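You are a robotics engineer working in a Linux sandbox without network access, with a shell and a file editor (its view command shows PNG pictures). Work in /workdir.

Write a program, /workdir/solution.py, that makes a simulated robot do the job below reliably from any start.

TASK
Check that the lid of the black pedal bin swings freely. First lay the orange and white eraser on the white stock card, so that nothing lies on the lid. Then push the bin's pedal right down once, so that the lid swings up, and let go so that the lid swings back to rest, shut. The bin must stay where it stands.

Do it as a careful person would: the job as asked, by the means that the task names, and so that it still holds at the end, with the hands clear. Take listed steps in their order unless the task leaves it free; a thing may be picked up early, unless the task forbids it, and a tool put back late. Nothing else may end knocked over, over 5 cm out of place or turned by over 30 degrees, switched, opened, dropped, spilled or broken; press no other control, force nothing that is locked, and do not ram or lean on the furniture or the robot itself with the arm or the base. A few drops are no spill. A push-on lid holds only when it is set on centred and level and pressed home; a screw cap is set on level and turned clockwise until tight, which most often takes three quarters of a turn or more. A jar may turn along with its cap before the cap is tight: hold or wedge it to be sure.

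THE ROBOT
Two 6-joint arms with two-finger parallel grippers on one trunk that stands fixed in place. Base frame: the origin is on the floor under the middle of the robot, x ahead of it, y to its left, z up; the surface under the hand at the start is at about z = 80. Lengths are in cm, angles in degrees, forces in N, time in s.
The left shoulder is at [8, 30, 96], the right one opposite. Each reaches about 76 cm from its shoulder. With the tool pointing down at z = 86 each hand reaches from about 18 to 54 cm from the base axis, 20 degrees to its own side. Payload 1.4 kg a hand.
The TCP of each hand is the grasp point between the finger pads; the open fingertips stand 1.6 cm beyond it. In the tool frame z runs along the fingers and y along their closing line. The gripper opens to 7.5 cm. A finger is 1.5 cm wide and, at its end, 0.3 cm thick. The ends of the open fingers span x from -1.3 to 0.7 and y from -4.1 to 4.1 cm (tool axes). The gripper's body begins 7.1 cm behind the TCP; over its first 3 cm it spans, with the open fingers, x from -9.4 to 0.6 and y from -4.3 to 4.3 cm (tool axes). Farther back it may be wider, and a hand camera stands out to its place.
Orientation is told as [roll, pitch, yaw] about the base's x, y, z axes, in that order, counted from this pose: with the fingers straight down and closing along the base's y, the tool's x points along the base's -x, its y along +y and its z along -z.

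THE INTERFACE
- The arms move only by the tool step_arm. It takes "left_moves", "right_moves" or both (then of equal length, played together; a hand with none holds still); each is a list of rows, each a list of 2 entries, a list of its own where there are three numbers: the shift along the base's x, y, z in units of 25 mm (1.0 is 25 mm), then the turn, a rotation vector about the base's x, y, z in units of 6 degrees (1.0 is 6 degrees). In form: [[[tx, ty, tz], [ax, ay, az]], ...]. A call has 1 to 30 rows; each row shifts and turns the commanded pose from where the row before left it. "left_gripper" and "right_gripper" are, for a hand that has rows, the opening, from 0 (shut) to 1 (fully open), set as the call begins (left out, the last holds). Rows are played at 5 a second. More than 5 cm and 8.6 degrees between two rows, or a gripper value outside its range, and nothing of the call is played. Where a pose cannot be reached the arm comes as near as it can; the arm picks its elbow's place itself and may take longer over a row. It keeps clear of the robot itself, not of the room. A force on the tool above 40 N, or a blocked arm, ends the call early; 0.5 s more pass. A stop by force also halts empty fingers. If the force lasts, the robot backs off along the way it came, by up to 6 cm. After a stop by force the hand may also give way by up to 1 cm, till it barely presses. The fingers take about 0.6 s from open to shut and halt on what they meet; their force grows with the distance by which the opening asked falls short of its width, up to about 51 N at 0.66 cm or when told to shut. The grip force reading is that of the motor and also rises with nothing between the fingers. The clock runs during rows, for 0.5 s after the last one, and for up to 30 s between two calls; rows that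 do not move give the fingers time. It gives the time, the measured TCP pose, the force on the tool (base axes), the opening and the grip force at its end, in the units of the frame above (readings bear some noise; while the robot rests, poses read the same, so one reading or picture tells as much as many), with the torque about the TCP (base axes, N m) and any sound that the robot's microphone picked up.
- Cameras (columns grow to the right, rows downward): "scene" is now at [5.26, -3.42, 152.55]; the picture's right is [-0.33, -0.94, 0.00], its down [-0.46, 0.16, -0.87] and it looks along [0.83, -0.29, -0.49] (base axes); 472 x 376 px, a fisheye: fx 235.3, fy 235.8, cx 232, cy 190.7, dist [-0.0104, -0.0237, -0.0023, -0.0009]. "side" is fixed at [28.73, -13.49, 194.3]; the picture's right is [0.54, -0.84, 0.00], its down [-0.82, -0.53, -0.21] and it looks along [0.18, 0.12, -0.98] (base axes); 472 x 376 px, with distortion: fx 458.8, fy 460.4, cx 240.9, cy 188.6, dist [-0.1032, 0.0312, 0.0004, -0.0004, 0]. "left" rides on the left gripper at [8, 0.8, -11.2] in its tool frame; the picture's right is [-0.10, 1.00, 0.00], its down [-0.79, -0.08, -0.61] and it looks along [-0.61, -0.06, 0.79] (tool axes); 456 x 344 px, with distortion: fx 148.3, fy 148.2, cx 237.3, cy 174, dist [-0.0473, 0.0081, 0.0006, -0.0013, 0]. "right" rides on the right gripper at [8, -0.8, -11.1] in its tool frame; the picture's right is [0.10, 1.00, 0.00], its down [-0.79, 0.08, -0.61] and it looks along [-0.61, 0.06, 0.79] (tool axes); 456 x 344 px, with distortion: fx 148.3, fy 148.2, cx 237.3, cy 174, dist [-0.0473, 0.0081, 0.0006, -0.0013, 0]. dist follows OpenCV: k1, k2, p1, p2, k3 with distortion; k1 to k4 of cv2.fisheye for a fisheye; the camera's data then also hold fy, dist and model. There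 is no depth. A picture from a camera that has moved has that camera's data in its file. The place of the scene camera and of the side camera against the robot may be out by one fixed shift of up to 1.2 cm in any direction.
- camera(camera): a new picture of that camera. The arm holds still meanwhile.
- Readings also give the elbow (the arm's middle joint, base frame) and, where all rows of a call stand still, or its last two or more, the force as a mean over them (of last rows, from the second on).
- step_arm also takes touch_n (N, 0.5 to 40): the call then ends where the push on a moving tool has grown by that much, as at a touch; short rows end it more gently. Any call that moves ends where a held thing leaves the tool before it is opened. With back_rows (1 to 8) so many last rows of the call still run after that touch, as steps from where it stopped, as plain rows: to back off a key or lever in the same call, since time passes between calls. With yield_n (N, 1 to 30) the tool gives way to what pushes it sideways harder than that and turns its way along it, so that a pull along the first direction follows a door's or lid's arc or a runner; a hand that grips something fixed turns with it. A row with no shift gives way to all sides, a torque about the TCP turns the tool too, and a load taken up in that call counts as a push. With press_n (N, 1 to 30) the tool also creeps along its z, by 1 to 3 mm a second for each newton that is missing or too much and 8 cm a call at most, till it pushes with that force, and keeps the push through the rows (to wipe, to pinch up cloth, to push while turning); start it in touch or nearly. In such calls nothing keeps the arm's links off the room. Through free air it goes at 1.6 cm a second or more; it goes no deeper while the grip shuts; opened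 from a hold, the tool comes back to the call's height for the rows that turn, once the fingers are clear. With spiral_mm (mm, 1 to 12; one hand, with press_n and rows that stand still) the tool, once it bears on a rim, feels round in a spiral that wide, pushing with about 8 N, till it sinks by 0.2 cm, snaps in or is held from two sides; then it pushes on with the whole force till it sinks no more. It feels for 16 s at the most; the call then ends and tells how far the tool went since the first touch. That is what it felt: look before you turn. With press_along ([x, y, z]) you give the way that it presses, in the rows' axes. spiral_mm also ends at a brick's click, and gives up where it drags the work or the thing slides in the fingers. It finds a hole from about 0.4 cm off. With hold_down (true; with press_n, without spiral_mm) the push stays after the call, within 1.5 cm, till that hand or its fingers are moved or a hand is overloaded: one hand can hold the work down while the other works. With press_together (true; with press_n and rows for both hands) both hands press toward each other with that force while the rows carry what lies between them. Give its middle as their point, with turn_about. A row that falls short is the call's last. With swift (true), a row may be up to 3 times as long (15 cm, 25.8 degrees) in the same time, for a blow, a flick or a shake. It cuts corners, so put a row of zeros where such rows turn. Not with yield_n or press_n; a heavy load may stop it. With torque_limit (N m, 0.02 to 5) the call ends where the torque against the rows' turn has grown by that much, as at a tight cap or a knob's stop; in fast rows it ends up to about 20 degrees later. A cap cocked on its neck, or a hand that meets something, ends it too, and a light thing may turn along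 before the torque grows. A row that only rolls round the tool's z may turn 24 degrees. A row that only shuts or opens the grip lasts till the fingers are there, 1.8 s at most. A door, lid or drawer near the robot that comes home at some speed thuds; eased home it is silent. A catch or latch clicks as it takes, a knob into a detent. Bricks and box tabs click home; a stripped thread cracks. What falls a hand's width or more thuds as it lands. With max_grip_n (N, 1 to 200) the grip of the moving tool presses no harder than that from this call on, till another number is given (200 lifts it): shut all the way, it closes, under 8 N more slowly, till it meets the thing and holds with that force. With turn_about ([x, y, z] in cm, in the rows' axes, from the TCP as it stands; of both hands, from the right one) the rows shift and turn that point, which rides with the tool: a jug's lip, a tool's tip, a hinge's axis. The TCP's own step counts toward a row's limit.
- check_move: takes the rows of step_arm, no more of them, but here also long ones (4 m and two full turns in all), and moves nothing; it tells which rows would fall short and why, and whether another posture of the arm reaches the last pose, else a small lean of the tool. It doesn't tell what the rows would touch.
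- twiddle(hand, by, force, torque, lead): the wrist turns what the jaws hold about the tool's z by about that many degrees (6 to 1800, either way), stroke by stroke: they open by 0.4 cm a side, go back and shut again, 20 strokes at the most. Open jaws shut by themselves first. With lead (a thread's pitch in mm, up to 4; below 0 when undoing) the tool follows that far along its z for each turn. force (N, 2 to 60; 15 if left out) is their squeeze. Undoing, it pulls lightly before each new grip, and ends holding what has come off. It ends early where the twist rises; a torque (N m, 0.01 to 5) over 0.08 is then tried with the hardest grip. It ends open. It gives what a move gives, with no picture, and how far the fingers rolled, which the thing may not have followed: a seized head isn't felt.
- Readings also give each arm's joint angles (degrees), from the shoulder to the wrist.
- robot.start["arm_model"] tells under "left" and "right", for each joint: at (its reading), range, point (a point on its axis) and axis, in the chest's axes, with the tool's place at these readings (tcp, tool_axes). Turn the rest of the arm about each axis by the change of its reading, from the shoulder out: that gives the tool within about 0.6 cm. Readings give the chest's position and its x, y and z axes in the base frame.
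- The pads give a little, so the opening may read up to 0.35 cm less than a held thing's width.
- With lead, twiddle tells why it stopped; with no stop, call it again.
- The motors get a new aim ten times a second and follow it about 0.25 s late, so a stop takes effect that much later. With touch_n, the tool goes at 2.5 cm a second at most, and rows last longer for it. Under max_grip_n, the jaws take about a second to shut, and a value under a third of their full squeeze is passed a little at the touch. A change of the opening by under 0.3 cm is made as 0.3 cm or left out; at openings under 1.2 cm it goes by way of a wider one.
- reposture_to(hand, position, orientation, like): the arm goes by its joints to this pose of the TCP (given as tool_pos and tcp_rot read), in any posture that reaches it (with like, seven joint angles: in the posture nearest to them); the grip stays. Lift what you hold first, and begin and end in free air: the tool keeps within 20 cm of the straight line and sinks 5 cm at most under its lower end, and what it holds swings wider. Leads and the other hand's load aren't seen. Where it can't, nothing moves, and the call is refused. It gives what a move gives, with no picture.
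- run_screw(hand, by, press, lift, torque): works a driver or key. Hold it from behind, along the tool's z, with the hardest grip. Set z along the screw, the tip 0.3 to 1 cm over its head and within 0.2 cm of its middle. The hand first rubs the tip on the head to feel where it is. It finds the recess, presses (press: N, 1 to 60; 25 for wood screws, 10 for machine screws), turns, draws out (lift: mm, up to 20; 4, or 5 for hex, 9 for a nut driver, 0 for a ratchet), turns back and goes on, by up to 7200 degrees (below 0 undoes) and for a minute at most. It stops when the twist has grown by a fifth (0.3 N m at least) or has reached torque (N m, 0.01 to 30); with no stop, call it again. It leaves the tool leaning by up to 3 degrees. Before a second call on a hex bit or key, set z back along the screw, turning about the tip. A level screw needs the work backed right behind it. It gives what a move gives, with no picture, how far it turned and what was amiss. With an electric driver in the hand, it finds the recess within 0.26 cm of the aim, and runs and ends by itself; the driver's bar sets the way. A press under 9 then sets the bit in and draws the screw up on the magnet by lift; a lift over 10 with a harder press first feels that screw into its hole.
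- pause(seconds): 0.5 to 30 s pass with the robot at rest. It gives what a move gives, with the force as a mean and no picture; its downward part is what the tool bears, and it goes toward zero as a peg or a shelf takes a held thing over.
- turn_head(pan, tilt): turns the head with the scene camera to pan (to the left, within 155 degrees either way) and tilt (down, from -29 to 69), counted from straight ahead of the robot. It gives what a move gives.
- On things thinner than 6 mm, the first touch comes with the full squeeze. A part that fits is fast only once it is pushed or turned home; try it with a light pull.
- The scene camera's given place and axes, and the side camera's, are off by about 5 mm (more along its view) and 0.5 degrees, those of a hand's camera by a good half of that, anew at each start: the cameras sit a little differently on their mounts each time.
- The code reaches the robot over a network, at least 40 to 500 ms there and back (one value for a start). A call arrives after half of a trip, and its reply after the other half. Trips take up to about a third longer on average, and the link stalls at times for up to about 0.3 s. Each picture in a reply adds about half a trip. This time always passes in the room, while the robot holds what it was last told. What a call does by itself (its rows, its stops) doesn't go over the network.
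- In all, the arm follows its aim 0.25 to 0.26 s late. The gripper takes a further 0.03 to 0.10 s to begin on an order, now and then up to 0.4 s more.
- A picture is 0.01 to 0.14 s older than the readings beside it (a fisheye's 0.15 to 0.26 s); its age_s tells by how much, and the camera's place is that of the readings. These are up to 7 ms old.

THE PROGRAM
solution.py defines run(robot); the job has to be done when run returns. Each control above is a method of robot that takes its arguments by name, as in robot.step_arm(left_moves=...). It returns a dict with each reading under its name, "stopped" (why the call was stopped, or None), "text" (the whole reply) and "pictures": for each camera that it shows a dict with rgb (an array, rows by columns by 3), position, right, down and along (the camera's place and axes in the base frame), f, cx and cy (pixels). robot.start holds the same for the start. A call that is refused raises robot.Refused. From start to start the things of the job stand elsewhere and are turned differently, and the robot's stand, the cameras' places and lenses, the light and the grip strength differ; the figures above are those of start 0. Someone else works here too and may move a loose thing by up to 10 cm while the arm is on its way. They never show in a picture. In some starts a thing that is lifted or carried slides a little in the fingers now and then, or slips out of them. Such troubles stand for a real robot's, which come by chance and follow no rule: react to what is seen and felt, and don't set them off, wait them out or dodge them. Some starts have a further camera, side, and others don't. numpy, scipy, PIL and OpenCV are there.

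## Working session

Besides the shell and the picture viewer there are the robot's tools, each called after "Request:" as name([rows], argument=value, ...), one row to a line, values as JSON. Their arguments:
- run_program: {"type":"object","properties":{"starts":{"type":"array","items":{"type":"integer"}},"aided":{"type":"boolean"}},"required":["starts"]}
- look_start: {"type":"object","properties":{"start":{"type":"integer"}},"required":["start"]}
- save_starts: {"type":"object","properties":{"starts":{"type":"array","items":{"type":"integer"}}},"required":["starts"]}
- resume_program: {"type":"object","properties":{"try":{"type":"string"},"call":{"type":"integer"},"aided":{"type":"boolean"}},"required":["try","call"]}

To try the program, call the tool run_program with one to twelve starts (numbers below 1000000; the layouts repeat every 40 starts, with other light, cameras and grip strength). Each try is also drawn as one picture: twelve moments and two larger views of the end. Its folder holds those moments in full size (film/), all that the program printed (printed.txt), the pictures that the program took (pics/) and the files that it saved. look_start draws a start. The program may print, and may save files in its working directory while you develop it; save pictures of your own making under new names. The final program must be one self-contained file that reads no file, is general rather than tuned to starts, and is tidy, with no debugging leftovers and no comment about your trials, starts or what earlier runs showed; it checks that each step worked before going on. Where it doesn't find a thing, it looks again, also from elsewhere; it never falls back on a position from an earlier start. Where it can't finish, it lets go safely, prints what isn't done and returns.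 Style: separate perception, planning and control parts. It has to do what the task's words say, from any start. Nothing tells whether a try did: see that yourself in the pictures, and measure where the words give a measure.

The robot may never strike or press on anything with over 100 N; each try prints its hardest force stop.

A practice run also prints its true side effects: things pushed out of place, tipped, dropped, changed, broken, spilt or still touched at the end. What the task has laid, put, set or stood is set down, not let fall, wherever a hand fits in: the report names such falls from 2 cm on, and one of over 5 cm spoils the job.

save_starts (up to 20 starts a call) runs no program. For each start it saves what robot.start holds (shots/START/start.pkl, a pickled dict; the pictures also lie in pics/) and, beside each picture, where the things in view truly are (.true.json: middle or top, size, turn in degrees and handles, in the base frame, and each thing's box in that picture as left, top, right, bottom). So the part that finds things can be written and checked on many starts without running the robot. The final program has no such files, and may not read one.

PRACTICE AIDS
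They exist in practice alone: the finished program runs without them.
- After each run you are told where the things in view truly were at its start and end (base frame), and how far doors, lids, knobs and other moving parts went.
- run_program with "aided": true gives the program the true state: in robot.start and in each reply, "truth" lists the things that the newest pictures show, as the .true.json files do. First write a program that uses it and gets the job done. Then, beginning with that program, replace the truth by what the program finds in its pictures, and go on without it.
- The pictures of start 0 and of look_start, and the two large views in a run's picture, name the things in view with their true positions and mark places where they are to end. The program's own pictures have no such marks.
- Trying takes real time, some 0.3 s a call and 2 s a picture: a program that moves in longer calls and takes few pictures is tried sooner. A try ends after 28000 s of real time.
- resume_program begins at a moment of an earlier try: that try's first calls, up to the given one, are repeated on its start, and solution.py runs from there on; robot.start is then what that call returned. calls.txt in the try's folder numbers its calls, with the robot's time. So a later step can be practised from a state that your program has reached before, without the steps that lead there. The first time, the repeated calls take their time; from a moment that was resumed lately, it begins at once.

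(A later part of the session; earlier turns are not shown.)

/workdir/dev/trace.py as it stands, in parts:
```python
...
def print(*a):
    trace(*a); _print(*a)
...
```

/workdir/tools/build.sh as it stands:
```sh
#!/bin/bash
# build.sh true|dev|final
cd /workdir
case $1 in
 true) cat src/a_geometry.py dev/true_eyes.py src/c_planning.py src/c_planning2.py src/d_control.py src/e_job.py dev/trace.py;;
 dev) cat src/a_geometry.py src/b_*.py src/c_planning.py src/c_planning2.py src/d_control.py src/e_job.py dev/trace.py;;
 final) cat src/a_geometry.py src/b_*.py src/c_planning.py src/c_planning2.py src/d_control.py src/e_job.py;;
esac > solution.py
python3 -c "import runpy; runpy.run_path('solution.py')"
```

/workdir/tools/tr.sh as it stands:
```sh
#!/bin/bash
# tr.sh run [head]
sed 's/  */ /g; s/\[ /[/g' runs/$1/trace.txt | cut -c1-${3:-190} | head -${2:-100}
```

View /workdir/view/ends.png

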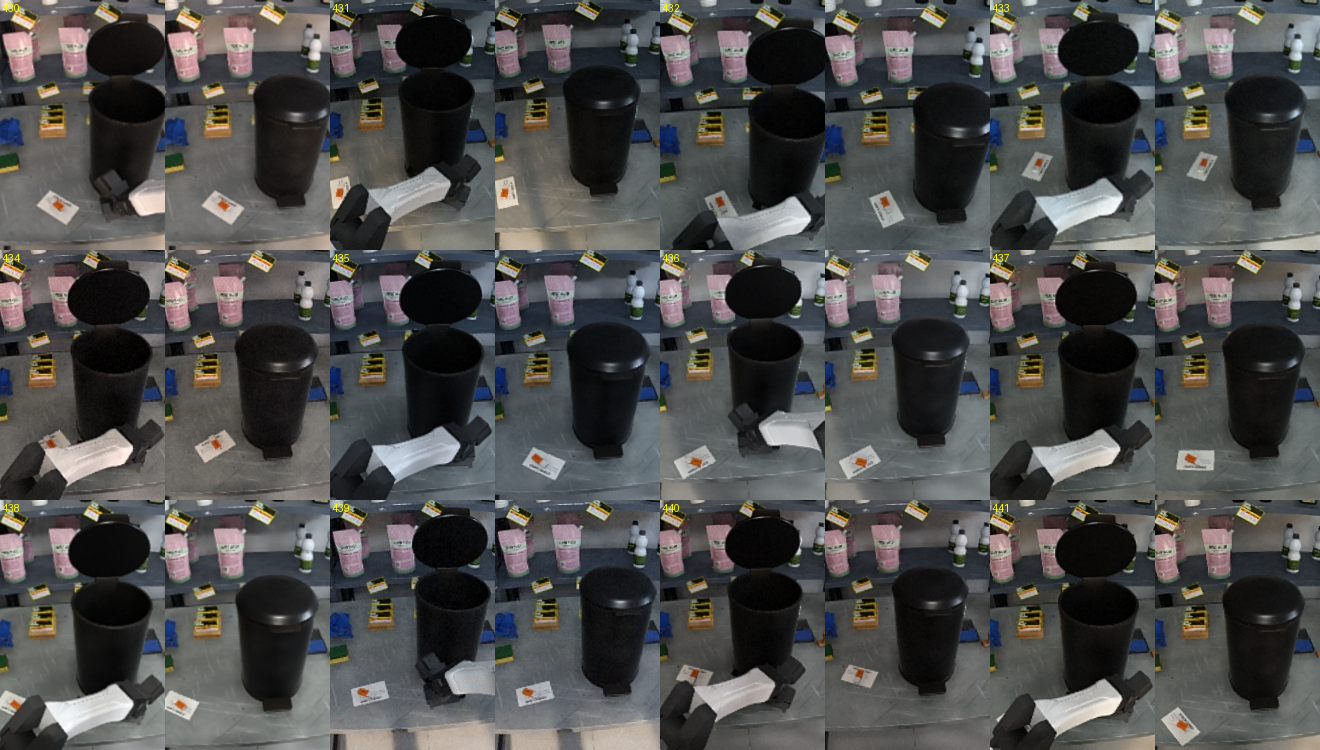

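Request:
run_program(starts=[448,450,451,454,455,456,457,458,459,460,461,462], aided=false)

```text
start 448: the program ran to its end; ended at 201 s after 127 calls; force stops 0; side effects: none; picture: runs/031_start448/film.png
truly, at the start (base frame, cm): eraser middle [59.8, -9.3, 119.5], turned -159.0 degrees; stock card middle [60.2, 10.7, 80.0], turned 124.0 degrees; pedal middle [46.5, -10.0, 83.9], turned to -0.0 degrees (shut 0.0, open 6.0); pedal bin middle [60.0, -10.0, 97.2], turned -90.0 degrees; sponge middle [68.0, 33.0, 81.6]; rubber stamp middle [68.0, -38.0, 83.9], turned -90.0 degrees; spray bottle middle [67.5, 48.0, 93.5], turned -70.0 degrees; ink pad middle [77.0, -29.0, 80.8], turned -90.0 degrees; spray bottle trigger middle [66.2, 51.4, 102.5], turned to -0.0 degrees (shut 0.0, open 20.0); pedal bin lid middle [59.9, -10.0, 116.3], turned to -0.0 degrees (shut 0.0, open 94.0)
truly, at the end (base frame, cm): eraser middle [60.3, 10.7, 80.7], turned 141.0 degrees; stock card middle [60.0, 10.6, 80.0], turned 124.0 degrees; pedal middle [46.5, -10.0, 83.9], turned to -0.0 degrees (shut 0.0, open 6.0); spray bottle trigger middle [66.2, 51.4, 102.5], turned to -0.0 degrees (shut 0.0, open 20.0); spray bottle middle [67.5, 48.0, 93.5], turned -70.0 degrees; rubber stamp middle [68.0, -38.0, 83.9], turned -90.0 degrees; sponge middle [68.0, 33.0, 81.6]; pedal bin middle [60.0, -10.0, 97.2], turned -90.0 degrees; pedal bin lid middle [59.9, -10.0, 116.3], turned to -0.0 degrees (shut 0.0, open 94.0)
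truly, parts that move: pedal turns from 0 (shut) to 6 (open) degrees: -0 at the start, -0 to 6.5 on the way, -0 at the end; spray bottle trigger turns from 0 (shut) to 20 (open) degrees: -0 at the start, -0 to -0 on the way, -0 at the end; pedal bin lid turns from 0 (shut) to 94 (open) degrees: -0 at the start, -0 to 36.7 on the way, -0 at the end
Done: the eraser lies on the card, and the lid swung up and fell shut again.

start 450: the program ran to its end; ended at 149 s after 89 calls; force stops 0; side effects: none; picture: runs/031_start450/film.png
truly, at the start (base frame, cm): eraser middle [49.9, -11.1, 119.5], turned -36.0 degrees; stock card middle [32.6, 18.5, 80.0], turned -160.0 degrees; pedal middle [36.5, -10.0, 83.9], turned to -0.0 degrees (shut 0.0, open 6.0); sponge middle [58.0, 33.0, 81.6]; rubber stamp middle [58.0, -38.0, 83.9], turned -90.0 degrees; pedal bin middle [50.0, -10.0, 97.2], turned -90.0 degrees; spray bottle middle [57.5, 48.0, 93.5], turned -70.0 degrees; ink pad middle [67.0, -29.0, 80.8], turned -90.0 degrees; spray bottle trigger middle [56.2, 51.4, 102.5], turned to -0.0 degrees (shut 0.0, open 20.0); pedal bin lid middle [49.9, -10.0, 116.3], turned to -0.0 degrees (shut 0.0, open 94.0); microfibre cloth middle [76.2, 37.7, 81.9], its own corners [[80.3, 48.1, 80.3], [85.8, 35.3, 80.3], [68.9, 30.5, 80.3], [76.5, 43.3, 84.5]], 32% lying open; label roll middle [78.0, -29.0, 83.1], turned -90.0 degrees; price card middle [75.3, 15.0, 84.4], turned -90.0 degrees; print key middle [66.2, -61.6, 85.2], slid to -0.0 (shut 0.0, open 0.3); label station lid middle [76.0, -53.5, 88.5], turned to -0.0 degrees (shut 0.0, open 105.0); price card middle [80.3, 15.0, 84.4], turned -90.0 degrees
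truly, at the end (base frame, cm): eraser middle [33.9, 18.7, 80.7], turned -3.0 degrees; stock card middle [32.7, 18.9, 80.0], turned -160.0 degrees; pedal middle [36.5, -10.0, 83.9], turned to -0.0 degrees (shut 0.0, open 6.0); spray bottle trigger middle [56.2, 51.4, 102.5], turned to -0.0 degrees (shut 0.0, open 20.0); spray bottle middle [57.5, 48.0, 93.5], turned -70.0 degrees; rubber stamp middle [58.0, -38.0, 83.9], turned -90.0 degrees; sponge middle [58.0, 33.0, 81.6]; pedal bin middle [50.0, -10.0, 97.2], turned -90.0 degrees; pedal bin lid middle [49.9, -10.0, 116.3], turned to -0.0 degrees (shut 0.0, open 94.0); ink pad middle [67.0, -29.0, 80.8], turned -90.0 degrees; print key middle [66.2, -61.6, 85.2], slid to -0.0 (shut 0.0, open 0.3)
truly, parts that move: pedal turns from 0 (shut) to 6 (open) degrees: -0 at the start, -0 to 6.5 on the way, -0 at the end; spray bottle trigger turns from 0 (shut) to 20 (open) degrees: -0 at the start, -0 to -0 on the way, -0 at the end; pedal bin lid turns from 0 (shut) to 94 (open) degrees: -0 at the start, -0 to 36 on the way, -0 at the end; print key slides from 0 (shut) to 3 (open) mm: -0 at the start, -0 to -0 on the way, -0 at the end; label station lid turns from 0 (shut) to 105 (open) degrees: -0 at the start, -0 to -0 on the way, -0 at the end; clear key slides from 0 (shut) to 3 (open) mm: -0 at the start, -0 to -0 on the way, -0 at the end
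Done: the eraser lies on the card, and the lid swung up and fell shut again.

start 451: the program ran to its end; ended at 160 s after 86 calls; force stops 0; side effects: none; picture: runs/031_start451/film.png
truly, at the start (base frame, cm): eraser middle [52.8, -11.2, 119.4], turned -113.0 degrees; stock card middle [53.0, 15.1, 80.0], turned -13.0 degrees; pedal middle [36.5, -10.0, 83.9], turned to -0.0 degrees (shut 0.0, open 6.0); sponge middle [58.0, 33.0, 81.6]; rubber stamp middle [58.0, -38.0, 83.9], turned -90.0 degrees; pedal bin middle [50.0, -10.0, 97.2], turned -90.0 degrees; spray bottle middle [57.5, 48.0, 93.5], turned -70.0 degrees; ink pad middle [67.0, -29.0, 80.8], turned -90.0 degrees; spray bottle trigger middle [56.2, 51.4, 102.5], turned to -0.0 degrees (shut 0.0, open 20.0); pedal bin lid middle [49.9, -10.0, 116.3], turned to -0.0 degrees (shut 0.0, open 94.0); microfibre cloth middle [76.2, 37.7, 81.9], its own corners [[80.3, 48.1, 80.3], [85.8, 35.3, 80.3], [68.9, 30.5, 80.3], [76.5, 43.3, 84.5]], 32% lying open; label roll middle [78.0, -29.0, 83.1], turned -90.0 degrees; price card middle [75.3, 15.0, 84.4], turned -90.0 degrees; print key middle [66.2, -61.6, 85.2], slid to -0.0 (shut 0.0, open 0.3); label station lid middle [76.0, -53.5, 88.5], turned to -0.0 degrees (shut 0.0, open 105.0); price card middle [80.3, 15.0, 84.4], turned -90.0 degrees
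truly, at the end (base frame, cm): eraser middle [52.8, 14.7, 80.7], turned -156.0 degrees; stock card middle [53.0, 15.1, 80.0], turned -13.0 degrees; pedal middle [36.5, -10.0, 83.9], turned to -0.0 degrees (shut 0.0, open 6.0); spray bottle trigger middle [56.2, 51.4, 102.5], turned to -0.0 degrees (shut 0.0, open 20.0); spray bottle middle [57.5, 48.0, 93.5], turned -70.0 degrees; rubber stamp middle [58.0, -38.0, 83.9], turned -90.0 degrees; sponge middle [58.0, 33.0, 81.6]; pedal bin middle [50.0, -10.0, 97.2], turned -90.0 degrees; pedal bin lid middle [49.9, -10.0, 116.3], turned to -0.0 degrees (shut 0.0, open 94.0); ink pad middle [67.0, -29.0, 80.8], turned -90.0 degrees
truly, parts that move: pedal turns from 0 (shut) to 6 (open) degrees: -0 at the start, -0 to 6.5 on the way, -0 at the end; spray bottle trigger turns from 0 (shut) to 20 (open) degrees: -0 at the start, -0 to -0 on the way, -0 at the end; pedal bin lid turns from 0 (shut) to 94 (open) degrees: -0 at the start, -0 to 43.7 on the way, -0 at the end; print key slides from 0 (shut) to 3 (open) mm: -0 at the start, -0 to -0 on the way, -0 at the end; label station lid turns from 0 (shut) to 105 (open) degrees: -0 at the start, -0 to -0 on the way, -0 at the end; clear key slides from 0 (shut) to 3 (open) mm: -0 at the start, -0 to -0 on the way, -0 at the end
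Done: the eraser lies on the card, and the lid swung up and fell shut again.

start 454: the program ran to its end; ended at 259 s after 167 calls; force stops 0; side effects: eraser tipped; picture: runs/031_start454/film.png
truly, at the start (base frame, cm): eraser middle [61.4, -10.2, 119.5], turned 14.0 degrees; stock card middle [62.2, 10.9, 80.0], turned 66.0 degrees; pedal middle [46.5, -10.0, 83.9], turned to -0.0 degrees (shut 0.0, open 6.0); pedal bin middle [60.0, -10.0, 97.2], turned -90.0 degrees; sponge middle [68.0, 33.0, 81.6]; rubber stamp middle [68.0, -38.0, 83.9], turned -90.0 degrees; spray bottle middle [67.5, 48.0, 93.5], turned -70.0 degrees; ink pad middle [77.0, -29.0, 80.8], turned -90.0 degrees; spray bottle trigger middle [66.2, 51.4, 102.5], turned to -0.0 degrees (shut 0.0, open 20.0); pedal bin lid middle [59.9, -10.0, 116.3], turned to -0.0 degrees (shut 0.0, open 94.0)
truly, at the end (base frame, cm): eraser middle [62.9, 10.8, 80.7], turned 162.0 degrees; stock card middle [62.1, 10.9, 80.0], turned 66.0 degrees; pedal middle [46.5, -10.0, 83.9], turned to -0.0 degrees (shut 0.0, open 6.0); spray bottle trigger middle [66.2, 51.4, 102.5], turned to -0.0 degrees (shut 0.0, open 20.0); spray bottle middle [67.5, 48.0, 93.5], turned -70.0 degrees; rubber stamp middle [68.0, -38.0, 83.9], turned -90.0 degrees; sponge middle [68.0, 33.0, 81.6]; pedal bin middle [60.0, -10.0, 97.2], turned -90.0 degrees; pedal bin lid middle [59.9, -10.0, 116.3], turned to -0.0 degrees (shut 0.0, open 94.0)
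truly, parts that move: pedal turns from 0 (shut) to 6 (open) degrees: -0 at the start, -0 to 6.5 on the way, -0 at the end; spray bottle trigger turns from 0 (shut) to 20 (open) degrees: -0 at the start, -0 to -0 on the way, -0 at the end; pedal bin lid turns from 0 (shut) to 94 (open) degrees: -0 at the start, -0 to 45.6 on the way, -0 at the end
Trying again: the right arm stopped: stopped in row 5 (right hand): the held thing left the tool; the commanded pose is now the measured one.
Trying again: the right arm stopped: stopped in row 5 (right hand): the held thing left the tool; the commanded pose is now the measured one.
Trying again: the right arm stopped: stopped in row 10 (right hand): the held thing left the tool; the commanded pose is now the measured one.
Done: the eraser lies on the card, and the lid swung up and fell shut again.

start 455: the program ran to its end; ended at 154 s after 90 calls; force stops 0; side effects: none; picture: runs/031_start455/film.png
truly, at the start (base frame, cm): eraser middle [54.5, -12.6, 119.4], turned 118.0 degrees; stock card middle [47.6, 23.5, 80.0], turned -89.0 degrees; pedal middle [41.5, -10.0, 83.9], turned to -0.0 degrees (shut 0.0, open 6.0); sponge middle [63.0, 33.0, 81.6]; rubber stamp middle [63.0, -38.0, 83.9], turned -90.0 degrees; pedal bin middle [55.0, -10.0, 97.2], turned -90.0 degrees; spray bottle middle [62.5, 48.0, 93.5], turned -70.0 degrees; ink pad middle [72.0, -29.0, 80.8], turned -90.0 degrees; pedal bin lid middle [54.9, -10.0, 116.3], turned to -0.0 degrees (shut 0.0, open 94.0); microfibre cloth middle [81.2, 37.7, 81.9], its own corners [[85.3, 48.1, 80.3], [90.8, 35.3, 80.3], [73.9, 30.5, 80.3], [81.5, 43.3, 84.5]], 32% lying open; price card middle [80.3, 15.0, 84.4], turned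 -90.0 degrees; label roll middle [83.0, -29.0, 83.1], turned -90.0 degrees; print key middle [71.2, -61.6, 85.2], slid to -0.0 (shut 0.0, open 0.3)
truly, at the end (base frame, cm): eraser middle [47.8, 21.4, 80.7], turned 127.0 degrees; stock card middle [48.0, 23.9, 80.0], turned -89.0 degrees; pedal middle [41.5, -10.0, 83.9], turned to -0.0 degrees (shut 0.0, open 6.0); spray bottle middle [62.5, 48.0, 93.5], turned -70.0 degrees; rubber stamp middle [63.0, -38.0, 83.9], turned -90.0 degrees; sponge middle [63.0, 33.0, 81.6]; pedal bin middle [55.0, -10.0, 97.2], turned -90.0 degrees; pedal bin lid middle [54.9, -10.0, 116.3], turned to -0.0 degrees (shut 0.0, open 94.0); ink pad middle [72.0, -29.0, 80.8], turned -90.0 degrees
truly, parts that move: pedal turns from 0 (shut) to 6 (open) degrees: -0 at the start, -0 to 6.5 on the way, -0 at the end; pedal bin lid turns from 0 (shut) to 94 (open) degrees: -0 at the start, -0 to 27.2 on the way, -0 at the end; print key slides from 0 (shut) to 3 (open) mm: -0 at the start, -0 to -0 on the way, -0 at the end; spray bottle trigger turns from 0 (shut) to 20 (open) degrees: -0 at the start, -0 to -0 on the way, -0 at the end
Done: the eraser lies on the card, and the lid swung up and fell shut again.

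start 456: the program ran to its end; ended at 148 s after 90 calls; force stops 0; side effects: none; picture: runs/031_start456/film.png
truly, at the start (base frame, cm): eraser middle [61.1, -11.6, 119.4], turned -88.0 degrees; stock card middle [57.2, 15.8, 80.0], turned 47.0 degrees; pedal middle [46.5, -10.0, 83.9], turned to -0.0 degrees (shut 0.0, open 6.0); pedal bin middle [60.0, -10.0, 97.2], turned -90.0 degrees; sponge middle [68.0, 33.0, 81.6]; rubber stamp middle [68.0, -38.0, 83.9], turned -90.0 degrees; spray bottle middle [67.5, 48.0, 93.5], turned -70.0 degrees; ink pad middle [77.0, -29.0, 80.8], turned -90.0 degrees; spray bottle trigger middle [66.2, 51.4, 102.5], turned to -0.0 degrees (shut 0.0, open 20.0); pedal bin lid middle [59.9, -10.0, 116.3], turned to -0.0 degrees (shut 0.0, open 94.0)
truly, at the end (base frame, cm): eraser middle [57.0, 15.7, 80.7], turned -137.0 degrees; stock card middle [57.2, 15.8, 80.0], turned 47.0 degrees; pedal middle [46.5, -10.0, 83.9], turned to -0.0 degrees (shut 0.0, open 6.0); spray bottle trigger middle [66.2, 51.4, 102.5], turned to -0.0 degrees (shut 0.0, open 20.0); spray bottle middle [67.5, 48.0, 93.5], turned -70.0 degrees; rubber stamp middle [68.0, -38.0, 83.9], turned -90.0 degrees; sponge middle [68.0, 33.0, 81.6]; pedal bin middle [60.0, -10.0, 97.2], turned -90.0 degrees; pedal bin lid middle [59.9, -10.0, 116.3], turned to -0.0 degrees (shut 0.0, open 94.0)
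truly, parts that move: pedal turns from 0 (shut) to 6 (open) degrees: -0 at the start, -0 to 6.5 on the way, -0 at the end; spray bottle trigger turns from 0 (shut) to 20 (open) degrees: -0 at the start, -0 to -0 on the way, -0 at the end; pedal bin lid turns from 0 (shut) to 94 (open) degrees: -0 at the start, -0 to 42.9 on the way, -0 at the end
Done: the eraser lies on the card, and the lid swung up and fell shut again.

start 457: the program ran to its end; ended at 178 s after 108 calls; force stops 0; side effects: eraser tipped; picture: runs/031_start457/film.png
truly, at the start (base frame, cm): eraser middle [60.8, -3.0, 119.4], turned 42.0 degrees; stock card middle [51.1, 15.7, 80.0], turned 52.0 degrees; pedal middle [46.5, -5.0, 83.9], turned to -0.0 degrees (shut 0.0, open 6.0); rubber stamp middle [68.0, -33.0, 83.9], turned -90.0 degrees; sponge middle [68.0, 38.0, 81.6]; pedal bin middle [60.0, -5.0, 97.2], turned -90.0 degrees; spray bottle middle [67.5, 53.0, 93.5], turned -70.0 degrees; ink pad middle [77.0, -24.0, 80.8], turned -90.0 degrees; spray bottle trigger middle [66.2, 56.4, 102.5], turned to -0.0 degrees (shut 0.0, open 20.0); pedal bin lid middle [59.9, -5.0, 116.3], turned to -0.0 degrees (shut 0.0, open 94.0)
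truly, at the end (base frame, cm): eraser middle [52.0, 16.3, 81.2], turned -134.0 degrees; stock card middle [51.1, 15.7, 80.0], turned 52.0 degrees; pedal middle [46.5, -5.0, 83.9], turned to -0.0 degrees (shut 0.0, open 6.0); spray bottle middle [67.5, 53.0, 93.5], turned -70.0 degrees; rubber stamp middle [68.0, -33.0, 83.9], turned -90.0 degrees; sponge middle [68.0, 38.0, 81.6]
truly, parts that move: pedal turns from 0 (shut) to 6 (open) degrees: -0 at the start, -0 to 6.5 on the way, -0 at the end; spray bottle trigger turns from 0 (shut) to 20 (open) degrees: -0 at the start, -0 to -0 on the way, -0 at the end; pedal bin lid turns from 0 (shut) to 94 (open) degrees: -0 at the start, -0 to 31.1 on the way, -0 at the end; print key slides from 0 (shut) to 3 (open) mm: -0 at the start, -0 to -0 on the way, -0 at the end; clear key slides from 0 (shut) to 3 (open) mm: -0 at the start, -0 to -0 on the way, -0 at the end; power slider slides from 0 (shut) to 16 (open) mm: 0 at the start, 0 to 0 on the way, 0 at the end; label station lid turns from 0 (shut) to 105 (open) degrees: -0 at the start, -0 to -0 on the way, -0 at the end
Trying again: the right arm stopped: stopped in row 10 (right hand): the held thing left the tool; the commanded pose is now the measured one.
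Done: the eraser lies on the card, and the lid swung up and fell shut again.

start 458: the program ran to its end; ended at 145 s after 83 calls; force stops 0; side effects: none; picture: runs/031_start458/film.png
truly, at the start (base frame, cm): eraser middle [61.5, -15.1, 119.5], turned 47.0 degrees; stock card middle [58.7, 12.0, 80.0], turned 2.0 degrees; pedal middle [46.5, -15.0, 83.9], turned to -0.0 degrees (shut 0.0, open 6.0); pedal bin middle [60.0, -15.0, 97.2], turned -90.0 degrees; sponge middle [68.0, 28.0, 81.6]; spray bottle middle [67.5, 43.0, 93.5], turned -70.0 degrees; rubber stamp middle [68.0, -43.0, 83.9], turned -90.0 degrees; spray bottle trigger middle [66.2, 46.4, 102.5], turned to -0.0 degrees (shut 0.0, open 20.0); ink pad middle [77.0, -34.0, 80.8], turned -90.0 degrees; pedal bin lid middle [59.9, -15.0, 116.3], turned to -0.0 degrees (shut 0.0, open 94.0)
truly, at the end (base frame, cm): eraser middle [58.6, 12.3, 80.7], turned 26.0 degrees; stock card middle [58.7, 12.0, 80.0], turned 2.0 degrees; pedal middle [46.5, -15.0, 83.9], turned to -0.0 degrees (shut 0.0, open 6.0); spray bottle trigger middle [66.2, 46.4, 102.5], turned to -0.0 degrees (shut 0.0, open 20.0); spray bottle middle [67.5, 43.0, 93.5], turned -70.0 degrees; pedal bin middle [60.0, -15.0, 97.2], turned -90.0 degrees; pedal bin lid middle [59.9, -15.0, 116.3], turned to -0.0 degrees (shut 0.0, open 94.0); rubber stamp middle [68.0, -43.0, 83.9], turned -90.0 degrees; sponge middle [68.0, 28.0, 81.6]
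truly, parts that move: pedal turns from 0 (shut) to 6 (open) degrees: -0 at the start, -0 to 6.5 on the way, -0 at the end; spray bottle trigger turns from 0 (shut) to 20 (open) degrees: -0 at the start, -0 to -0 on the way, -0 at the end; pedal bin lid turns from 0 (shut) to 94 (open) degrees: -0 at the start, -0 to 33.5 on the way, -0 at the end
Done: the eraser lies on the card, and the lid swung up and fell shut again.

start 459: the program ran to its end; ended at 170 s after 88 calls; force stops 0; side effects: none; picture: runs/031_start459/film.png
truly, at the start (base frame, cm): eraser middle [56.0, -1.1, 119.3], turned 6.0 degrees; stock card middle [36.3, 23.1, 80.0], turned 126.0 degrees; pedal middle [41.5, -5.0, 83.9], turned to -0.0 degrees (shut 0.0, open 6.0); rubber stamp middle [63.0, -33.0, 83.9], turned -90.0 degrees; sponge middle [63.0, 38.0, 81.6]; pedal bin middle [55.0, -5.0, 97.2], turned -90.0 degrees; spray bottle middle [62.5, 53.0, 93.5], turned -70.0 degrees; ink pad middle [72.0, -24.0, 80.8], turned -90.0 degrees; spray bottle trigger middle [61.2, 56.4, 102.5], turned to -0.0 degrees (shut 0.0, open 20.0); pedal bin lid middle [54.9, -5.0, 116.3], turned to -0.0 degrees (shut 0.0, open 94.0); print key middle [71.2, -56.6, 85.2], slid to -0.0 (shut 0.0, open 0.3); price card middle [80.3, 20.0, 84.4], turned -90.0 degrees; clear key middle [71.2, -59.8, 85.2], slid to -0.0 (shut 0.0, open 0.3); microfibre cloth middle [81.2, 42.7, 81.9], its own corners [[85.3, 53.1, 80.3], [90.8, 40.3, 80.3], [73.9, 35.5, 80.3], [81.5, 48.3, 84.5]], 32% lying open; label roll middle [83.0, -24.0, 83.1], turned -90.0 degrees; power slider middle [70.1, -62.9, 85.6], slid to 0.0 (shut 0.0, open 1.6)
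truly, at the end (base frame, cm): eraser middle [36.7, 22.6, 80.7], turned -34.0 degrees; stock card middle [36.6, 22.5, 80.0], turned 125.0 degrees; pedal middle [41.5, -5.0, 83.9], turned to -0.0 degrees (shut 0.0, open 6.0); spray bottle trigger middle [61.2, 56.4, 102.5], turned to -0.0 degrees (shut 0.0, open 20.0); spray bottle middle [62.5, 53.0, 93.5], turned -70.0 degrees; rubber stamp middle [63.0, -33.0, 83.9], turned -90.0 degrees; sponge middle [63.0, 38.0, 81.6]; pedal bin middle [55.0, -5.0, 97.2], turned -90.0 degrees; pedal bin lid middle [54.9, -5.0, 116.3], turned to -0.0 degrees (shut 0.0, open 94.0)
truly, parts that move: pedal turns from 0 (shut) to 6 (open) degrees: -0 at the start, -0 to 6.5 on the way, -0 at the end; spray bottle trigger turns from 0 (shut) to 20 (open) degrees: -0 at the start, -0 to -0 on the way, -0 at the end; pedal bin lid turns from 0 (shut) to 94 (open) degrees: -0 at the start, -0 to 29.2 on the way, -0 at the end; print key slides from 0 (shut) to 3 (open) mm: -0 at the start, -0 to -0 on the way, -0 at the end; clear key slides from 0 (shut) to 3 (open) mm: -0 at the start, -0 to -0 on the way, -0 at the end; power slider slides from 0 (shut) to 16 (open) mm: 0 at the start, 0 to 0 on the way, 0 at the end
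Done: the eraser lies on the card, and the lid swung up and fell shut again.

start 460: the program ran to its end; ended at 140 s after 85 calls; force stops 0; side effects: none; picture: runs/031_start460/film.png
truly, at the start (base frame, cm): eraser middle [51.6, -5.6, 119.3], turned 109.0 degrees; stock card middle [48.9, 16.0, 80.0], turned -23.0 degrees; pedal middle [41.5, -5.0, 83.9], turned to -0.0 degrees (shut 0.0, open 6.0); rubber stamp middle [63.0, -33.0, 83.9], turned -90.0 degrees; sponge middle [63.0, 38.0, 81.6]; pedal bin middle [55.0, -5.0, 97.2], turned -90.0 degrees; spray bottle middle [62.5, 53.0, 93.5], turned -70.0 degrees; ink pad middle [72.0, -24.0, 80.8], turned -90.0 degrees; spray bottle trigger middle [61.2, 56.4, 102.5], turned to -0.0 degrees (shut 0.0, open 20.0); pedal bin lid middle [54.9, -5.0, 116.3], turned to -0.0 degrees (shut 0.0, open 94.0); print key middle [71.2, -56.6, 85.2], slid to -0.0 (shut 0.0, open 0.3); price card middle [80.3, 20.0, 84.4], turned -90.0 degrees; clear key middle [71.2, -59.8, 85.2], slid to -0.0 (shut 0.0, open 0.3); microfibre cloth middle [81.2, 42.7, 81.9], its own corners [[85.3, 53.1, 80.3], [90.8, 40.3, 80.3], [73.9, 35.5, 80.3], [81.5, 48.3, 84.5]], 32% lying open; label roll middle [83.0, -24.0, 83.1], turned -90.0 degrees; power slider middle [70.1, -62.9, 85.6], slid to 0.0 (shut 0.0, open 1.6)
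truly, at the end (base frame, cm): eraser middle [50.1, 16.1, 80.7], turned 162.0 degrees; stock card middle [48.9, 16.0, 80.0], turned -23.0 degrees; pedal middle [41.5, -5.0, 83.9], turned to -0.0 degrees (shut 0.0, open 6.0); spray bottle trigger middle [61.2, 56.4, 102.5], turned to -0.0 degrees (shut 0.0, open 20.0); spray bottle middle [62.5, 53.0, 93.5], turned -70.0 degrees; sponge middle [63.0, 38.0, 81.6]; rubber stamp middle [63.0, -33.0, 83.9], turned -90.0 degrees; pedal bin middle [55.0, -5.0, 97.2], turned -90.0 degrees; pedal bin lid middle [54.9, -5.0, 116.3], turned to -0.0 degrees (shut 0.0, open 94.0)
truly, parts that move: pedal turns from 0 (shut) to 6 (open) degrees: -0 at the start, -0 to 6.5 on the way, -0 at the end; spray bottle trigger turns from 0 (shut) to 20 (open) degrees: -0 at the start, -0 to -0 on the way, -0 at the end; pedal bin lid turns from 0 (shut) to 94 (open) degrees: -0 at the start, -0 to 24.4 on the way, -0 at the end; print key slides from 0 (shut) to 3 (open) mm: -0 at the start, -0 to -0 on the way, -0 at the end; clear key slides from 0 (shut) to 3 (open) mm: -0 at the start, -0 to -0 on the way, -0 at the end; power slider slides from 0 (shut) to 16 (open) mm: 0 at the start, 0 to 0 on the way, 0 at the end
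Done: the eraser lies on the card, and the lid swung up and fell shut again.

start 461: the program ran to its end; ended at 151 s after 89 calls; force stops 0; side effects: none; picture: runs/031_start461/film.png
truly, at the start (base frame, cm): eraser middle [57.8, -11.4, 119.4], turned 153.0 degrees; stock card middle [59.1, 11.8, 80.0], turned -61.0 degrees; pedal middle [46.5, -10.0, 83.9], turned to -0.0 degrees (shut 0.0, open 6.0); pedal bin middle [60.0, -10.0, 97.2], turned -90.0 degrees; sponge middle [68.0, 33.0, 81.6]; rubber stamp middle [68.0, -38.0, 83.9], turned -90.0 degrees; spray bottle middle [67.5, 48.0, 93.5], turned -70.0 degrees; ink pad middle [77.0, -29.0, 80.8], turned -90.0 degrees; pedal bin lid middle [59.9, -10.0, 116.3], turned to -0.0 degrees (shut 0.0, open 94.0)
truly, at the end (base frame, cm): eraser middle [59.7, 13.5, 80.7], turned 147.0 degrees; stock card middle [59.5, 12.2, 80.0], turned -61.0 degrees; pedal middle [46.5, -10.0, 83.9], turned to -0.0 degrees (shut 0.0, open 6.0); spray bottle middle [67.5, 48.0, 93.5], turned -70.0 degrees; rubber stamp middle [68.0, -38.0, 83.9], turned -90.0 degrees; sponge middle [68.0, 33.0, 81.6]; pedal bin middle [60.0, -10.0, 97.2], turned -90.0 degrees; pedal bin lid middle [59.9, -10.0, 116.3], turned to -0.0 degrees (shut 0.0, open 94.0)
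truly, parts that move: pedal turns from 0 (shut) to 6 (open) degrees: -0 at the start, -0 to 6.5 on the way, -0 at the end; pedal bin lid turns from 0 (shut) to 94 (open) degrees: -0 at the start, -0 to 31.2 on the way, -0 at the end
Done: the eraser lies on the card, and the lid swung up and fell shut again.

start 462: the program ran to its end; ended at 135 s after 85 calls; force stops 0; side effects: none; picture: runs/031_start462/film.png
truly, at the start (base frame, cm): eraser middle [60.5, -2.3, 119.4], turned -17.0 degrees; stock card middle [48.9, 18.4, 80.0], turned -138.0 degrees; pedal middle [46.5, -5.0, 83.9], turned to -0.0 degrees (shut 0.0, open 6.0); rubber stamp middle [68.0, -33.0, 83.9], turned -90.0 degrees; sponge middle [68.0, 38.0, 81.6]; pedal bin middle [60.0, -5.0, 97.2], turned -90.0 degrees; spray bottle middle [67.5, 53.0, 93.5], turned -70.0 degrees; ink pad middle [77.0, -24.0, 80.8], turned -90.0 degrees; spray bottle trigger middle [66.2, 56.4, 102.5], turned to -0.0 degrees (shut 0.0, open 20.0); pedal bin lid middle [59.9, -5.0, 116.3], turned to -0.0 degrees (shut 0.0, open 94.0)
truly, at the end (base frame, cm): eraser middle [49.4, 18.4, 80.7], turned 5.0 degrees; stock card middle [49.0, 18.6, 80.0], turned -138.0 degrees; pedal middle [46.5, -5.0, 83.9], turned to -0.0 degrees (shut 0.0, open 6.0); spray bottle trigger middle [66.2, 56.4, 102.5], turned to -0.0 degrees (shut 0.0, open 20.0); spray bottle middle [67.5, 53.0, 93.5], turned -70.0 degrees; sponge middle [68.0, 38.0, 81.6]; rubber stamp middle [68.0, -33.0, 83.9], turned -90.0 degrees
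truly, parts that move: pedal turns from 0 (shut) to 6 (open) degrees: -0 at the start, -0 to 6.5 on the way, -0 at the end; spray bottle trigger turns from 0 (shut) to 20 (open) degrees: -0 at the start, -0 to -0 on the way, -0 at the end; pedal bin lid turns from 0 (shut) to 94 (open) degrees: -0 at the start, -0 to 50.2 on the way, -0 at the end
Done: the eraser lies on the card, and the lid swung up and fell shut again.
```

```bash
cd /workdir && tools/build.sh dev && python3 - <<'E'
from PIL import Image, ImageDraw
import glob
W=Image.new('RGB',(1320,2*330))
for r,s in enumerate((454,457)):
    fs=sorted(glob.glob(f'runs/031_start{s}/pics/*_scene.png'))
    print([f.split('/')[-1][:3] for f in fs])
    fs=fs[-11:] if s==454 else fs[1:]
    for j,f in enumerate(fs[:11]):
        W.paste(Image.open(f).crop((180,90,300,290)).resize((120,200)),(j*120,r*330))
        ImageDraw.Draw(W).text((j*120,r*330),f.split('/')[-1][:3],fill=(255,255,0))
W.crop((0,0,1320,530)).save('view/s.png')
E
```

```text
['000', '006', '007', '011', '020', '036', '037', '041', '051', '070', '071', '075', '085', '102', '153', '184', '190', '191']
['000', '006', '007', '011', '020', '036', '084', '122', '128', '129']
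```

View /workdir/runs/031_start457/film.png

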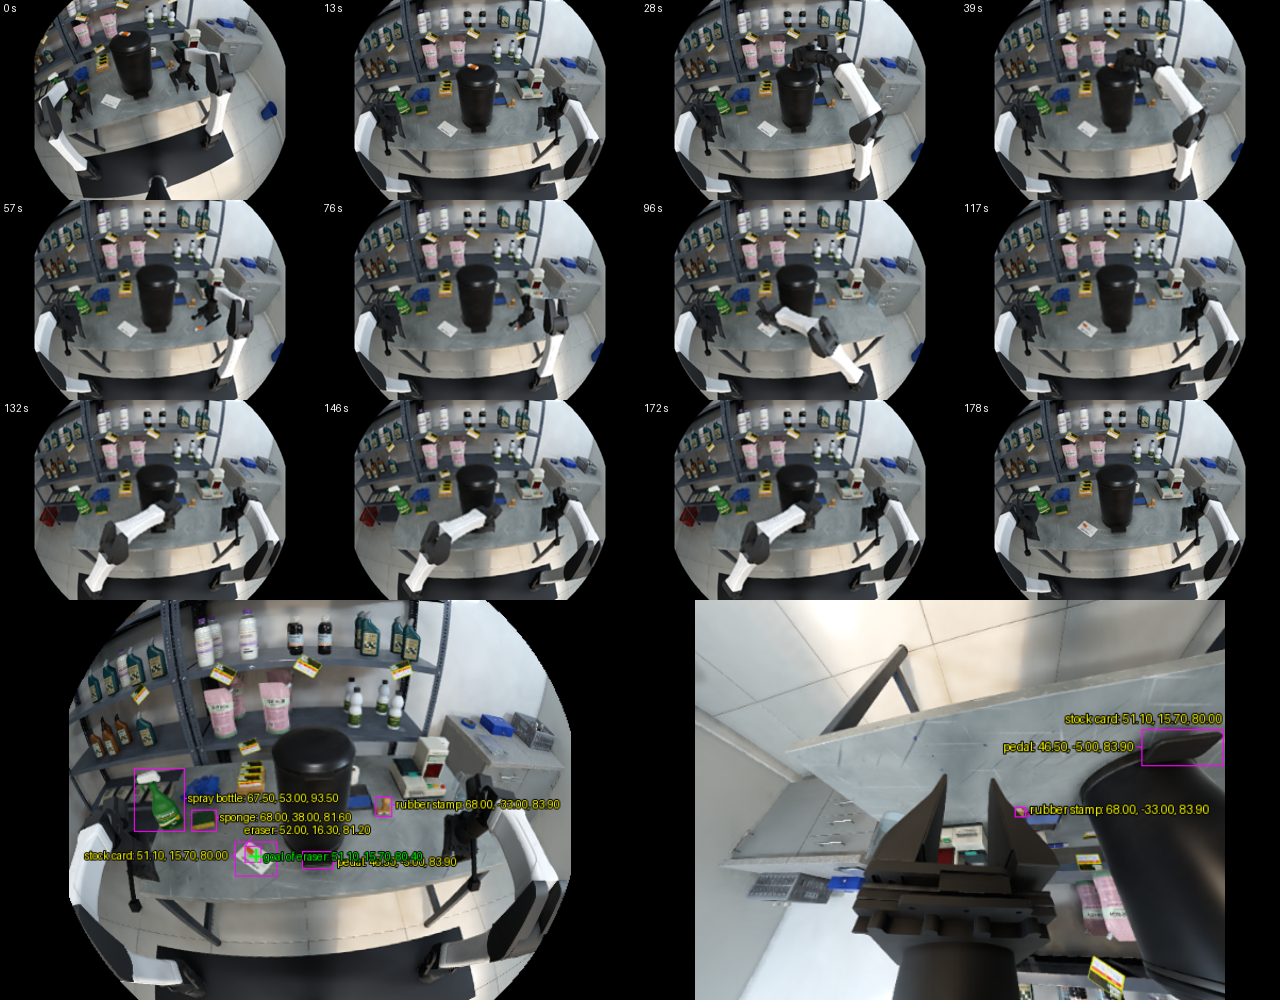

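Request:
run_program(starts=[454,457], aided=true)

```text
start 454: the program ran to its end; ended at 236 s after 148 calls; force stops 0; side effects: none; picture: runs/032_start454/film.png
truly, at the start (base frame, cm): eraser middle [61.4, -10.2, 119.5], turned 14.0 degrees; stock card middle [62.2, 10.9, 80.0], turned 66.0 degrees; pedal middle [46.5, -10.0, 83.9], turned to -0.0 degrees (shut 0.0, open 6.0); pedal bin middle [60.0, -10.0, 97.2], turned -90.0 degrees; sponge middle [68.0, 33.0, 81.6]; rubber stamp middle [68.0, -38.0, 83.9], turned -90.0 degrees; spray bottle middle [67.5, 48.0, 93.5], turned -70.0 degrees; ink pad middle [77.0, -29.0, 80.8], turned -90.0 degrees; spray bottle trigger middle [66.2, 51.4, 102.5], turned to -0.0 degrees (shut 0.0, open 20.0); pedal bin lid middle [59.9, -10.0, 116.3], turned to -0.0 degrees (shut 0.0, open 94.0)
truly, at the end (base frame, cm): eraser middle [61.5, 11.1, 80.7], turned -18.0 degrees; stock card middle [62.2, 10.6, 80.0], turned 66.0 degrees; pedal middle [46.5, -10.0, 83.9], turned to -0.0 degrees (shut 0.0, open 6.0); spray bottle trigger middle [66.2, 51.4, 102.5], turned to -0.0 degrees (shut 0.0, open 20.0); spray bottle middle [67.5, 48.0, 93.5], turned -70.0 degrees; rubber stamp middle [68.0, -38.0, 83.9], turned -90.0 degrees; sponge middle [68.0, 33.0, 81.6]; pedal bin middle [60.0, -10.0, 97.2], turned -90.0 degrees; pedal bin lid middle [59.9, -10.0, 116.3], turned to -0.0 degrees (shut 0.0, open 94.0)
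truly, parts that move: pedal turns from 0 (shut) to 6 (open) degrees: -0 at the start, -0 to 6.5 on the way, -0 at the end; spray bottle trigger turns from 0 (shut) to 20 (open) degrees: -0 at the start, -0 to -0 on the way, -0 at the end; pedal bin lid turns from 0 (shut) to 94 (open) degrees: -0 at the start, -0 to 46.4 on the way, -0 at the end
Trying again: the right arm stopped: stopped in row 4 (right hand): the held thing left the tool; the commanded pose is now the measured one.
Done: the eraser lies on the card, and the lid swung up and fell shut again.

start 457: the program ran to its end; ended at 206 s after 134 calls; force stops 0; side effects: none; picture: runs/032_start457/film.png
truly, at the start (base frame, cm): eraser middle [60.8, -3.0, 119.4], turned 42.0 degrees; stock card middle [51.1, 15.7, 80.0], turned 52.0 degrees; pedal middle [46.5, -5.0, 83.9], turned to -0.0 degrees (shut 0.0, open 6.0); rubber stamp middle [68.0, -33.0, 83.9], turned -90.0 degrees; sponge middle [68.0, 38.0, 81.6]; pedal bin middle [60.0, -5.0, 97.2], turned -90.0 degrees; spray bottle middle [67.5, 53.0, 93.5], turned -70.0 degrees; ink pad middle [77.0, -24.0, 80.8], turned -90.0 degrees; spray bottle trigger middle [66.2, 56.4, 102.5], turned to -0.0 degrees (shut 0.0, open 20.0); pedal bin lid middle [59.9, -5.0, 116.3], turned to -0.0 degrees (shut 0.0, open 94.0)
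truly, at the end (base frame, cm): eraser middle [50.2, 15.3, 80.7], turned 35.0 degrees; stock card middle [50.3, 15.8, 80.0], turned 53.0 degrees; pedal middle [46.5, -5.0, 83.9], turned to -0.0 degrees (shut 0.0, open 6.0); spray bottle middle [67.5, 53.0, 93.5], turned -70.0 degrees; sponge middle [68.0, 38.0, 81.6]; rubber stamp middle [68.0, -33.0, 83.9], turned -90.0 degrees
truly, parts that move: pedal turns from 0 (shut) to 6 (open) degrees: -0 at the start, -0 to 6.5 on the way, -0 at the end; spray bottle trigger turns from 0 (shut) to 20 (open) degrees: -0 at the start, -0 to -0 on the way, -0 at the end; pedal bin lid turns from 0 (shut) to 94 (open) degrees: -0 at the start, -0 to 29.3 on the way, -0 at the end
Done: the eraser lies on the card, and the lid swung up and fell shut again.
```

```bash
cd /workdir && for s in 454 457; do tools/tr.sh 032_start$s 100 150 | grep -v -E "orange_from|look_at_pedal|press|lid_angle|look_at_eraser|look_at_lid" | head -32; echo; done; grep -l "left the tool" runs/0*/printed.txt | sed 's/runs.//; s/.printed.txt//' | tr '\n' ' '
```

```text
mounts {'left': [0.24, 0.24, 0.27], 'right': [0.14, 0.06, 0.52]} True
 8.3 survey bin [61.2 -10.4 80. ] y180 card [63.4 10.5 80. ] y66 er [62.7 -10.8 119.4] y-164 E[61.4, -10.2, 119.5] y14.0 t4 C[62.2, 10.9] y66.0
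 8.3 choose_grasp right c2.0 h34 l77 a1.3 W [60.6 -11. 119.8] skew 18
 29.7 land 0.40 free -0.6 [60.52 -10.78 119.49] lag[0.1 -0.2 0. ] F[-4. -1. -4.] gap 7.5 E[61.4, -10.2, 119.5] y14.0 t4
 29.7 straddle_eraser right c2.2 h34 l80 a1.3 W [60.2 -10.9 119.1]
 36.5 grip (0.0, 9) gap 2.16 E[61.7, -9.1, 119.5] y31.0 t4
 39.6 grip (0.0, 25) gap 2.13 E[61.7, -9.1, 119.5] y31.0 t4
 !! 41.2 stopped in row 4 (right hand): the held thing left the tool; the commanded pose is now the measured one None []
Trying again: the right arm stopped: stopped in row 4 (right hand): the held thing left the tool; the commanded pose is now the measured one.
 45.9 survey bin [61.3 -10.4 80. ] y180 card [63.4 10.5 80. ] y66 er [63.1 -9.4 119.4] y-151 E[61.8, -8.8, 119.4] y29.0 t4 C[62.2, 10.9] y66.0
 45.9 choose_grasp right c2.7 h29 l80 a2.0 W [60.5 -10.6 119. ] skew -0
 66.1 land 0.15 free -0.6 [60.58 -10.66 119.23] lag[0. -0.1 -0. ] F[-4. -2. -4.] gap 7.5 E[61.8, -8.8, 119.4] y29.0 t4
 66.1 straddle_eraser right c2.2 h29 l80 a2.0 W [60.3 -10.9 119.1]
 72.7 grip (0.0, 9) gap 2.18 E[62.2, -9.1, 119.4] y26.0 t4
 75.6 grip (0.0, 25) gap 2.13 E[62.2, -9.1, 119.4] y26.0 t4
 78.3 rise gap 2.13 E[56.3, -12.2, 125.9] y26.0 t4
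 91.3 grip (0.0, 2) gap 2.18 E[42.0, 15.2, 83.2] y48.0 t47
 100.1 land -0.10 free 0.4 [41.23 13.14 81.42] lag[0.4 0.5 0.6] F[-0. 0. 0.] gap 2.18 E[42.3, 15.5, 80.7] y47.0 t2
 102.8 grip (0.6106666666666667,) gap 4.58 E[42.3, 15.6, 80.6] y47.0 t0
 105.0 rise gap 4.58 E[42.3, 15.6, 80.6] y47.0 t0
 105.0 release_on h51 l42 c1.4 [42.6 14.6 80.6] E[42.3, 15.6, 80.6] y47.0 t0 C[62.2, 10.9] y66.0
 109.5 survey bin [61.4 -10.4 80. ] y-180 card [63.4 10.5 80. ] y66 er [43.4 15.1 80.6] y-135 E[42.3, 15.6, 80.6] y47.0 t0 C[62.2, 10.9] y66.0
 109.5 choose_grasp left c0.6 h45 l12 a-1.1 W [44.1 15.8 81.7] skew 0
 129.5 land 0.74 free 0.6 [43.23 17.12 81.59] lag[0.2 -0.1 1.1] F[0. -2. 4.] gap 7.5 E[42.3, 15.6, 80.6] y47.0 t0
 129.5 straddle_eraser left c0.7 h48 l12 a-1.1 W [42.9 17.2 80.8]
 135.8 grip (0.0, 9) gap 2.18 E[41.4, 16.3, 80.6] y47.0 t0
 138.7 grip (0.0, 25) gap 2.13 E[41.4, 16.3, 80.6] y47.0 t0
 141.1 rise gap 2.13 E[41.2, 16.3, 86.9] y47.0 t1
 144.9 look_at_card card [61.9 11.6 78.6] y66 tilt -33 a-0.8 E[59.8, 10.9, 90.5] y-19.0 t35 C[62.2, 10.9] y66.0
 153.0 grip (0.0, 2) gap 2.18 E[60.8, 11.4, 82.3] y-19.0 t33
 162.2 land 0.19 free 0.7 [62.92 11.34 80.34] lag[0.8 -0.4 0.8] F[-2. 0. 1.] gap 2.2 E[61.6, 11.1, 80.8] y-18.0 t2
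 164.9 grip (0.6133333333333333,) gap 4.6 E[61.6, 11.0, 80.7] y-18.0 t0

mounts {'left': [0.23, 0.52, 0.4], 'right': [0.16, 0.29, 0.76]} True
 8.1 survey bin [60.2 -4.8 80. ] y179 card [51.2 16.1 80. ] y51 er [61.5 -3.2 119.4] y-136 E[60.8, -3.0, 119.4] y42.0 t4 C[51.1, 15.7] y52.0
 8.1 choose_grasp right c2.4 h44 l83 a2.0 W [59.8 -5.3 119.7] skew 0
 33.6 land 0.31 free -0.6 [58.99 -5.32 120.78] lag[0.3 -0.1 -0.2] F[-1. -0. -2.] gap 7.51 E[60.8, -3.0, 119.4] y42.0 t4
 33.6 straddle_eraser right c2.4 h43 l83 a2.0 W [59.1 -5.3 120.5]
 39.9 grip (0.0, 9) gap 2.15 E[61.6, -3.3, 119.4] y43.0 t4
 42.8 grip (0.0, 25) gap 2.11 E[61.6, -3.3, 119.4] y43.0 t4
 45.4 rise gap 2.11 E[56.8, -7.7, 125.8] y43.0 t4
 51.2 look_at_card card [51.1 16.4 81.5] y51 tilt 4 a-0.8 E[42.9, 7.0, 89.2] y46.0 t42 C[51.1, 15.7] y52.0
 59.5 grip (0.0, 2) gap 2.15 E[53.8, 17.9, 82.3] y46.0 t35
 72.1 land -0.25 free 1.4 [51.89 17.22 82.65] lag[0.7 0.7 1.6] F[-2. -2. 1.] gap 2.18 E[54.5, 18.6, 80.7] y46.0 t2
 74.7 grip (0.6106666666666667,) gap 4.59 E[54.5, 18.6, 80.7] y46.0 t0
 77.1 rise gap 4.59 E[54.5, 18.6, 80.7] y46.0 t0
 77.1 release_on h46 l48 c0.1 [51.1 16.4 80.6] E[54.5, 18.6, 80.7] y46.0 t0 C[50.7, 15.4] y52.0
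 83.1 survey bin [60.2 -4.8 80. ] y179 card [50.8 15.7 80. ] y53 er [54.7 18.9 80.6] y-136 E[54.5, 18.6, 80.7] y46.0 t0 C[50.7, 15.4] y52.0
 83.1 choose_grasp left c0.6 h35 l18 a-1.0 W [55.3 19.4 81.7] skew -9
 105.0 land 0.09 free 0.5 [55.67 18.5 82.13] lag[0.2 -0. 1.1] F[5. -1. 4.] gap 7.51 E[54.5, 18.6, 80.7] y46.0 t0
 105.0 straddle_eraser left c0.6 h34 l18 a-1.0 W [55.3 18.6 82. ]
 111.5 grip (0.0, 9) gap 2.15 E[54.5, 18.3, 80.7] y36.0 t0
 114.5 grip (0.0, 25) gap 2.15 E[54.6, 18.3, 80.7] y36.0 t0
 116.9 rise gap 2.15 E[54.4, 18.4, 86.6] y36.0 t1
 118.5 look_at_card card [50.7 15. 80.6] y51 tilt -0 a-1.2 E[47.8, 16.5, 86.7] y34.0 t4 C[50.4, 15.5] y53.0
 126.4 grip (0.0, 2) gap 2.18 E[50.2, 15.2, 82.2] y34.0 t3
 137.6 land -0.18 free 0.6 [51.78 15.24 82.11] lag[0.3 0. 0.8] F[2. 0. 3.] gap 2.18 E[50.4, 15.1, 80.7] y34.0 t1
 140.2 grip (0.6106666666666667,) gap 4.59 E[50.2, 15.3, 80.7] y35.0 t0
 142.8 rise gap 4.59 E[50.2, 15.3, 80.7] y35.0 t0
 142.8 release_on h31 l18 c0.2 [50.7 15. 80.6] E[50.2, 15.3, 80.7] y35.0 t0 C[50.3, 15.8] y53.0
 145.7 survey bin [60.2 -4.8 80. ] y179 card [50.3 16.2 80. ] y54 er [50.4 15.6 80.6] y-152 E[50.2, 15.3, 80.7] y35.0 t0 C[50.3, 15.8] y53.0
 170.5 land -0.77 free 0.8 [45.27 -5.91 87. ] lag[-0.1 -0.2 1.3] F[-1. -1. 4.] gap 0.0 E[50.2, 15.3, 80.7] y35.0 t0
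 !! 185.0 None click []
 !! 199.4 None thud []
 205.3 survey bin [60.3 -4.8 80. ] y179 card [50.3 16.2 80. ] y53 er [50.4 15.6 80.6] y-151 E[50.2, 15.3, 80.7] y35.0 t0 C[50.3, 15.8] y53.0

009_start4 011_start9 021_start54 023_start54 026_start102 027_start32 031_start454 031_start457 032_start454 
```

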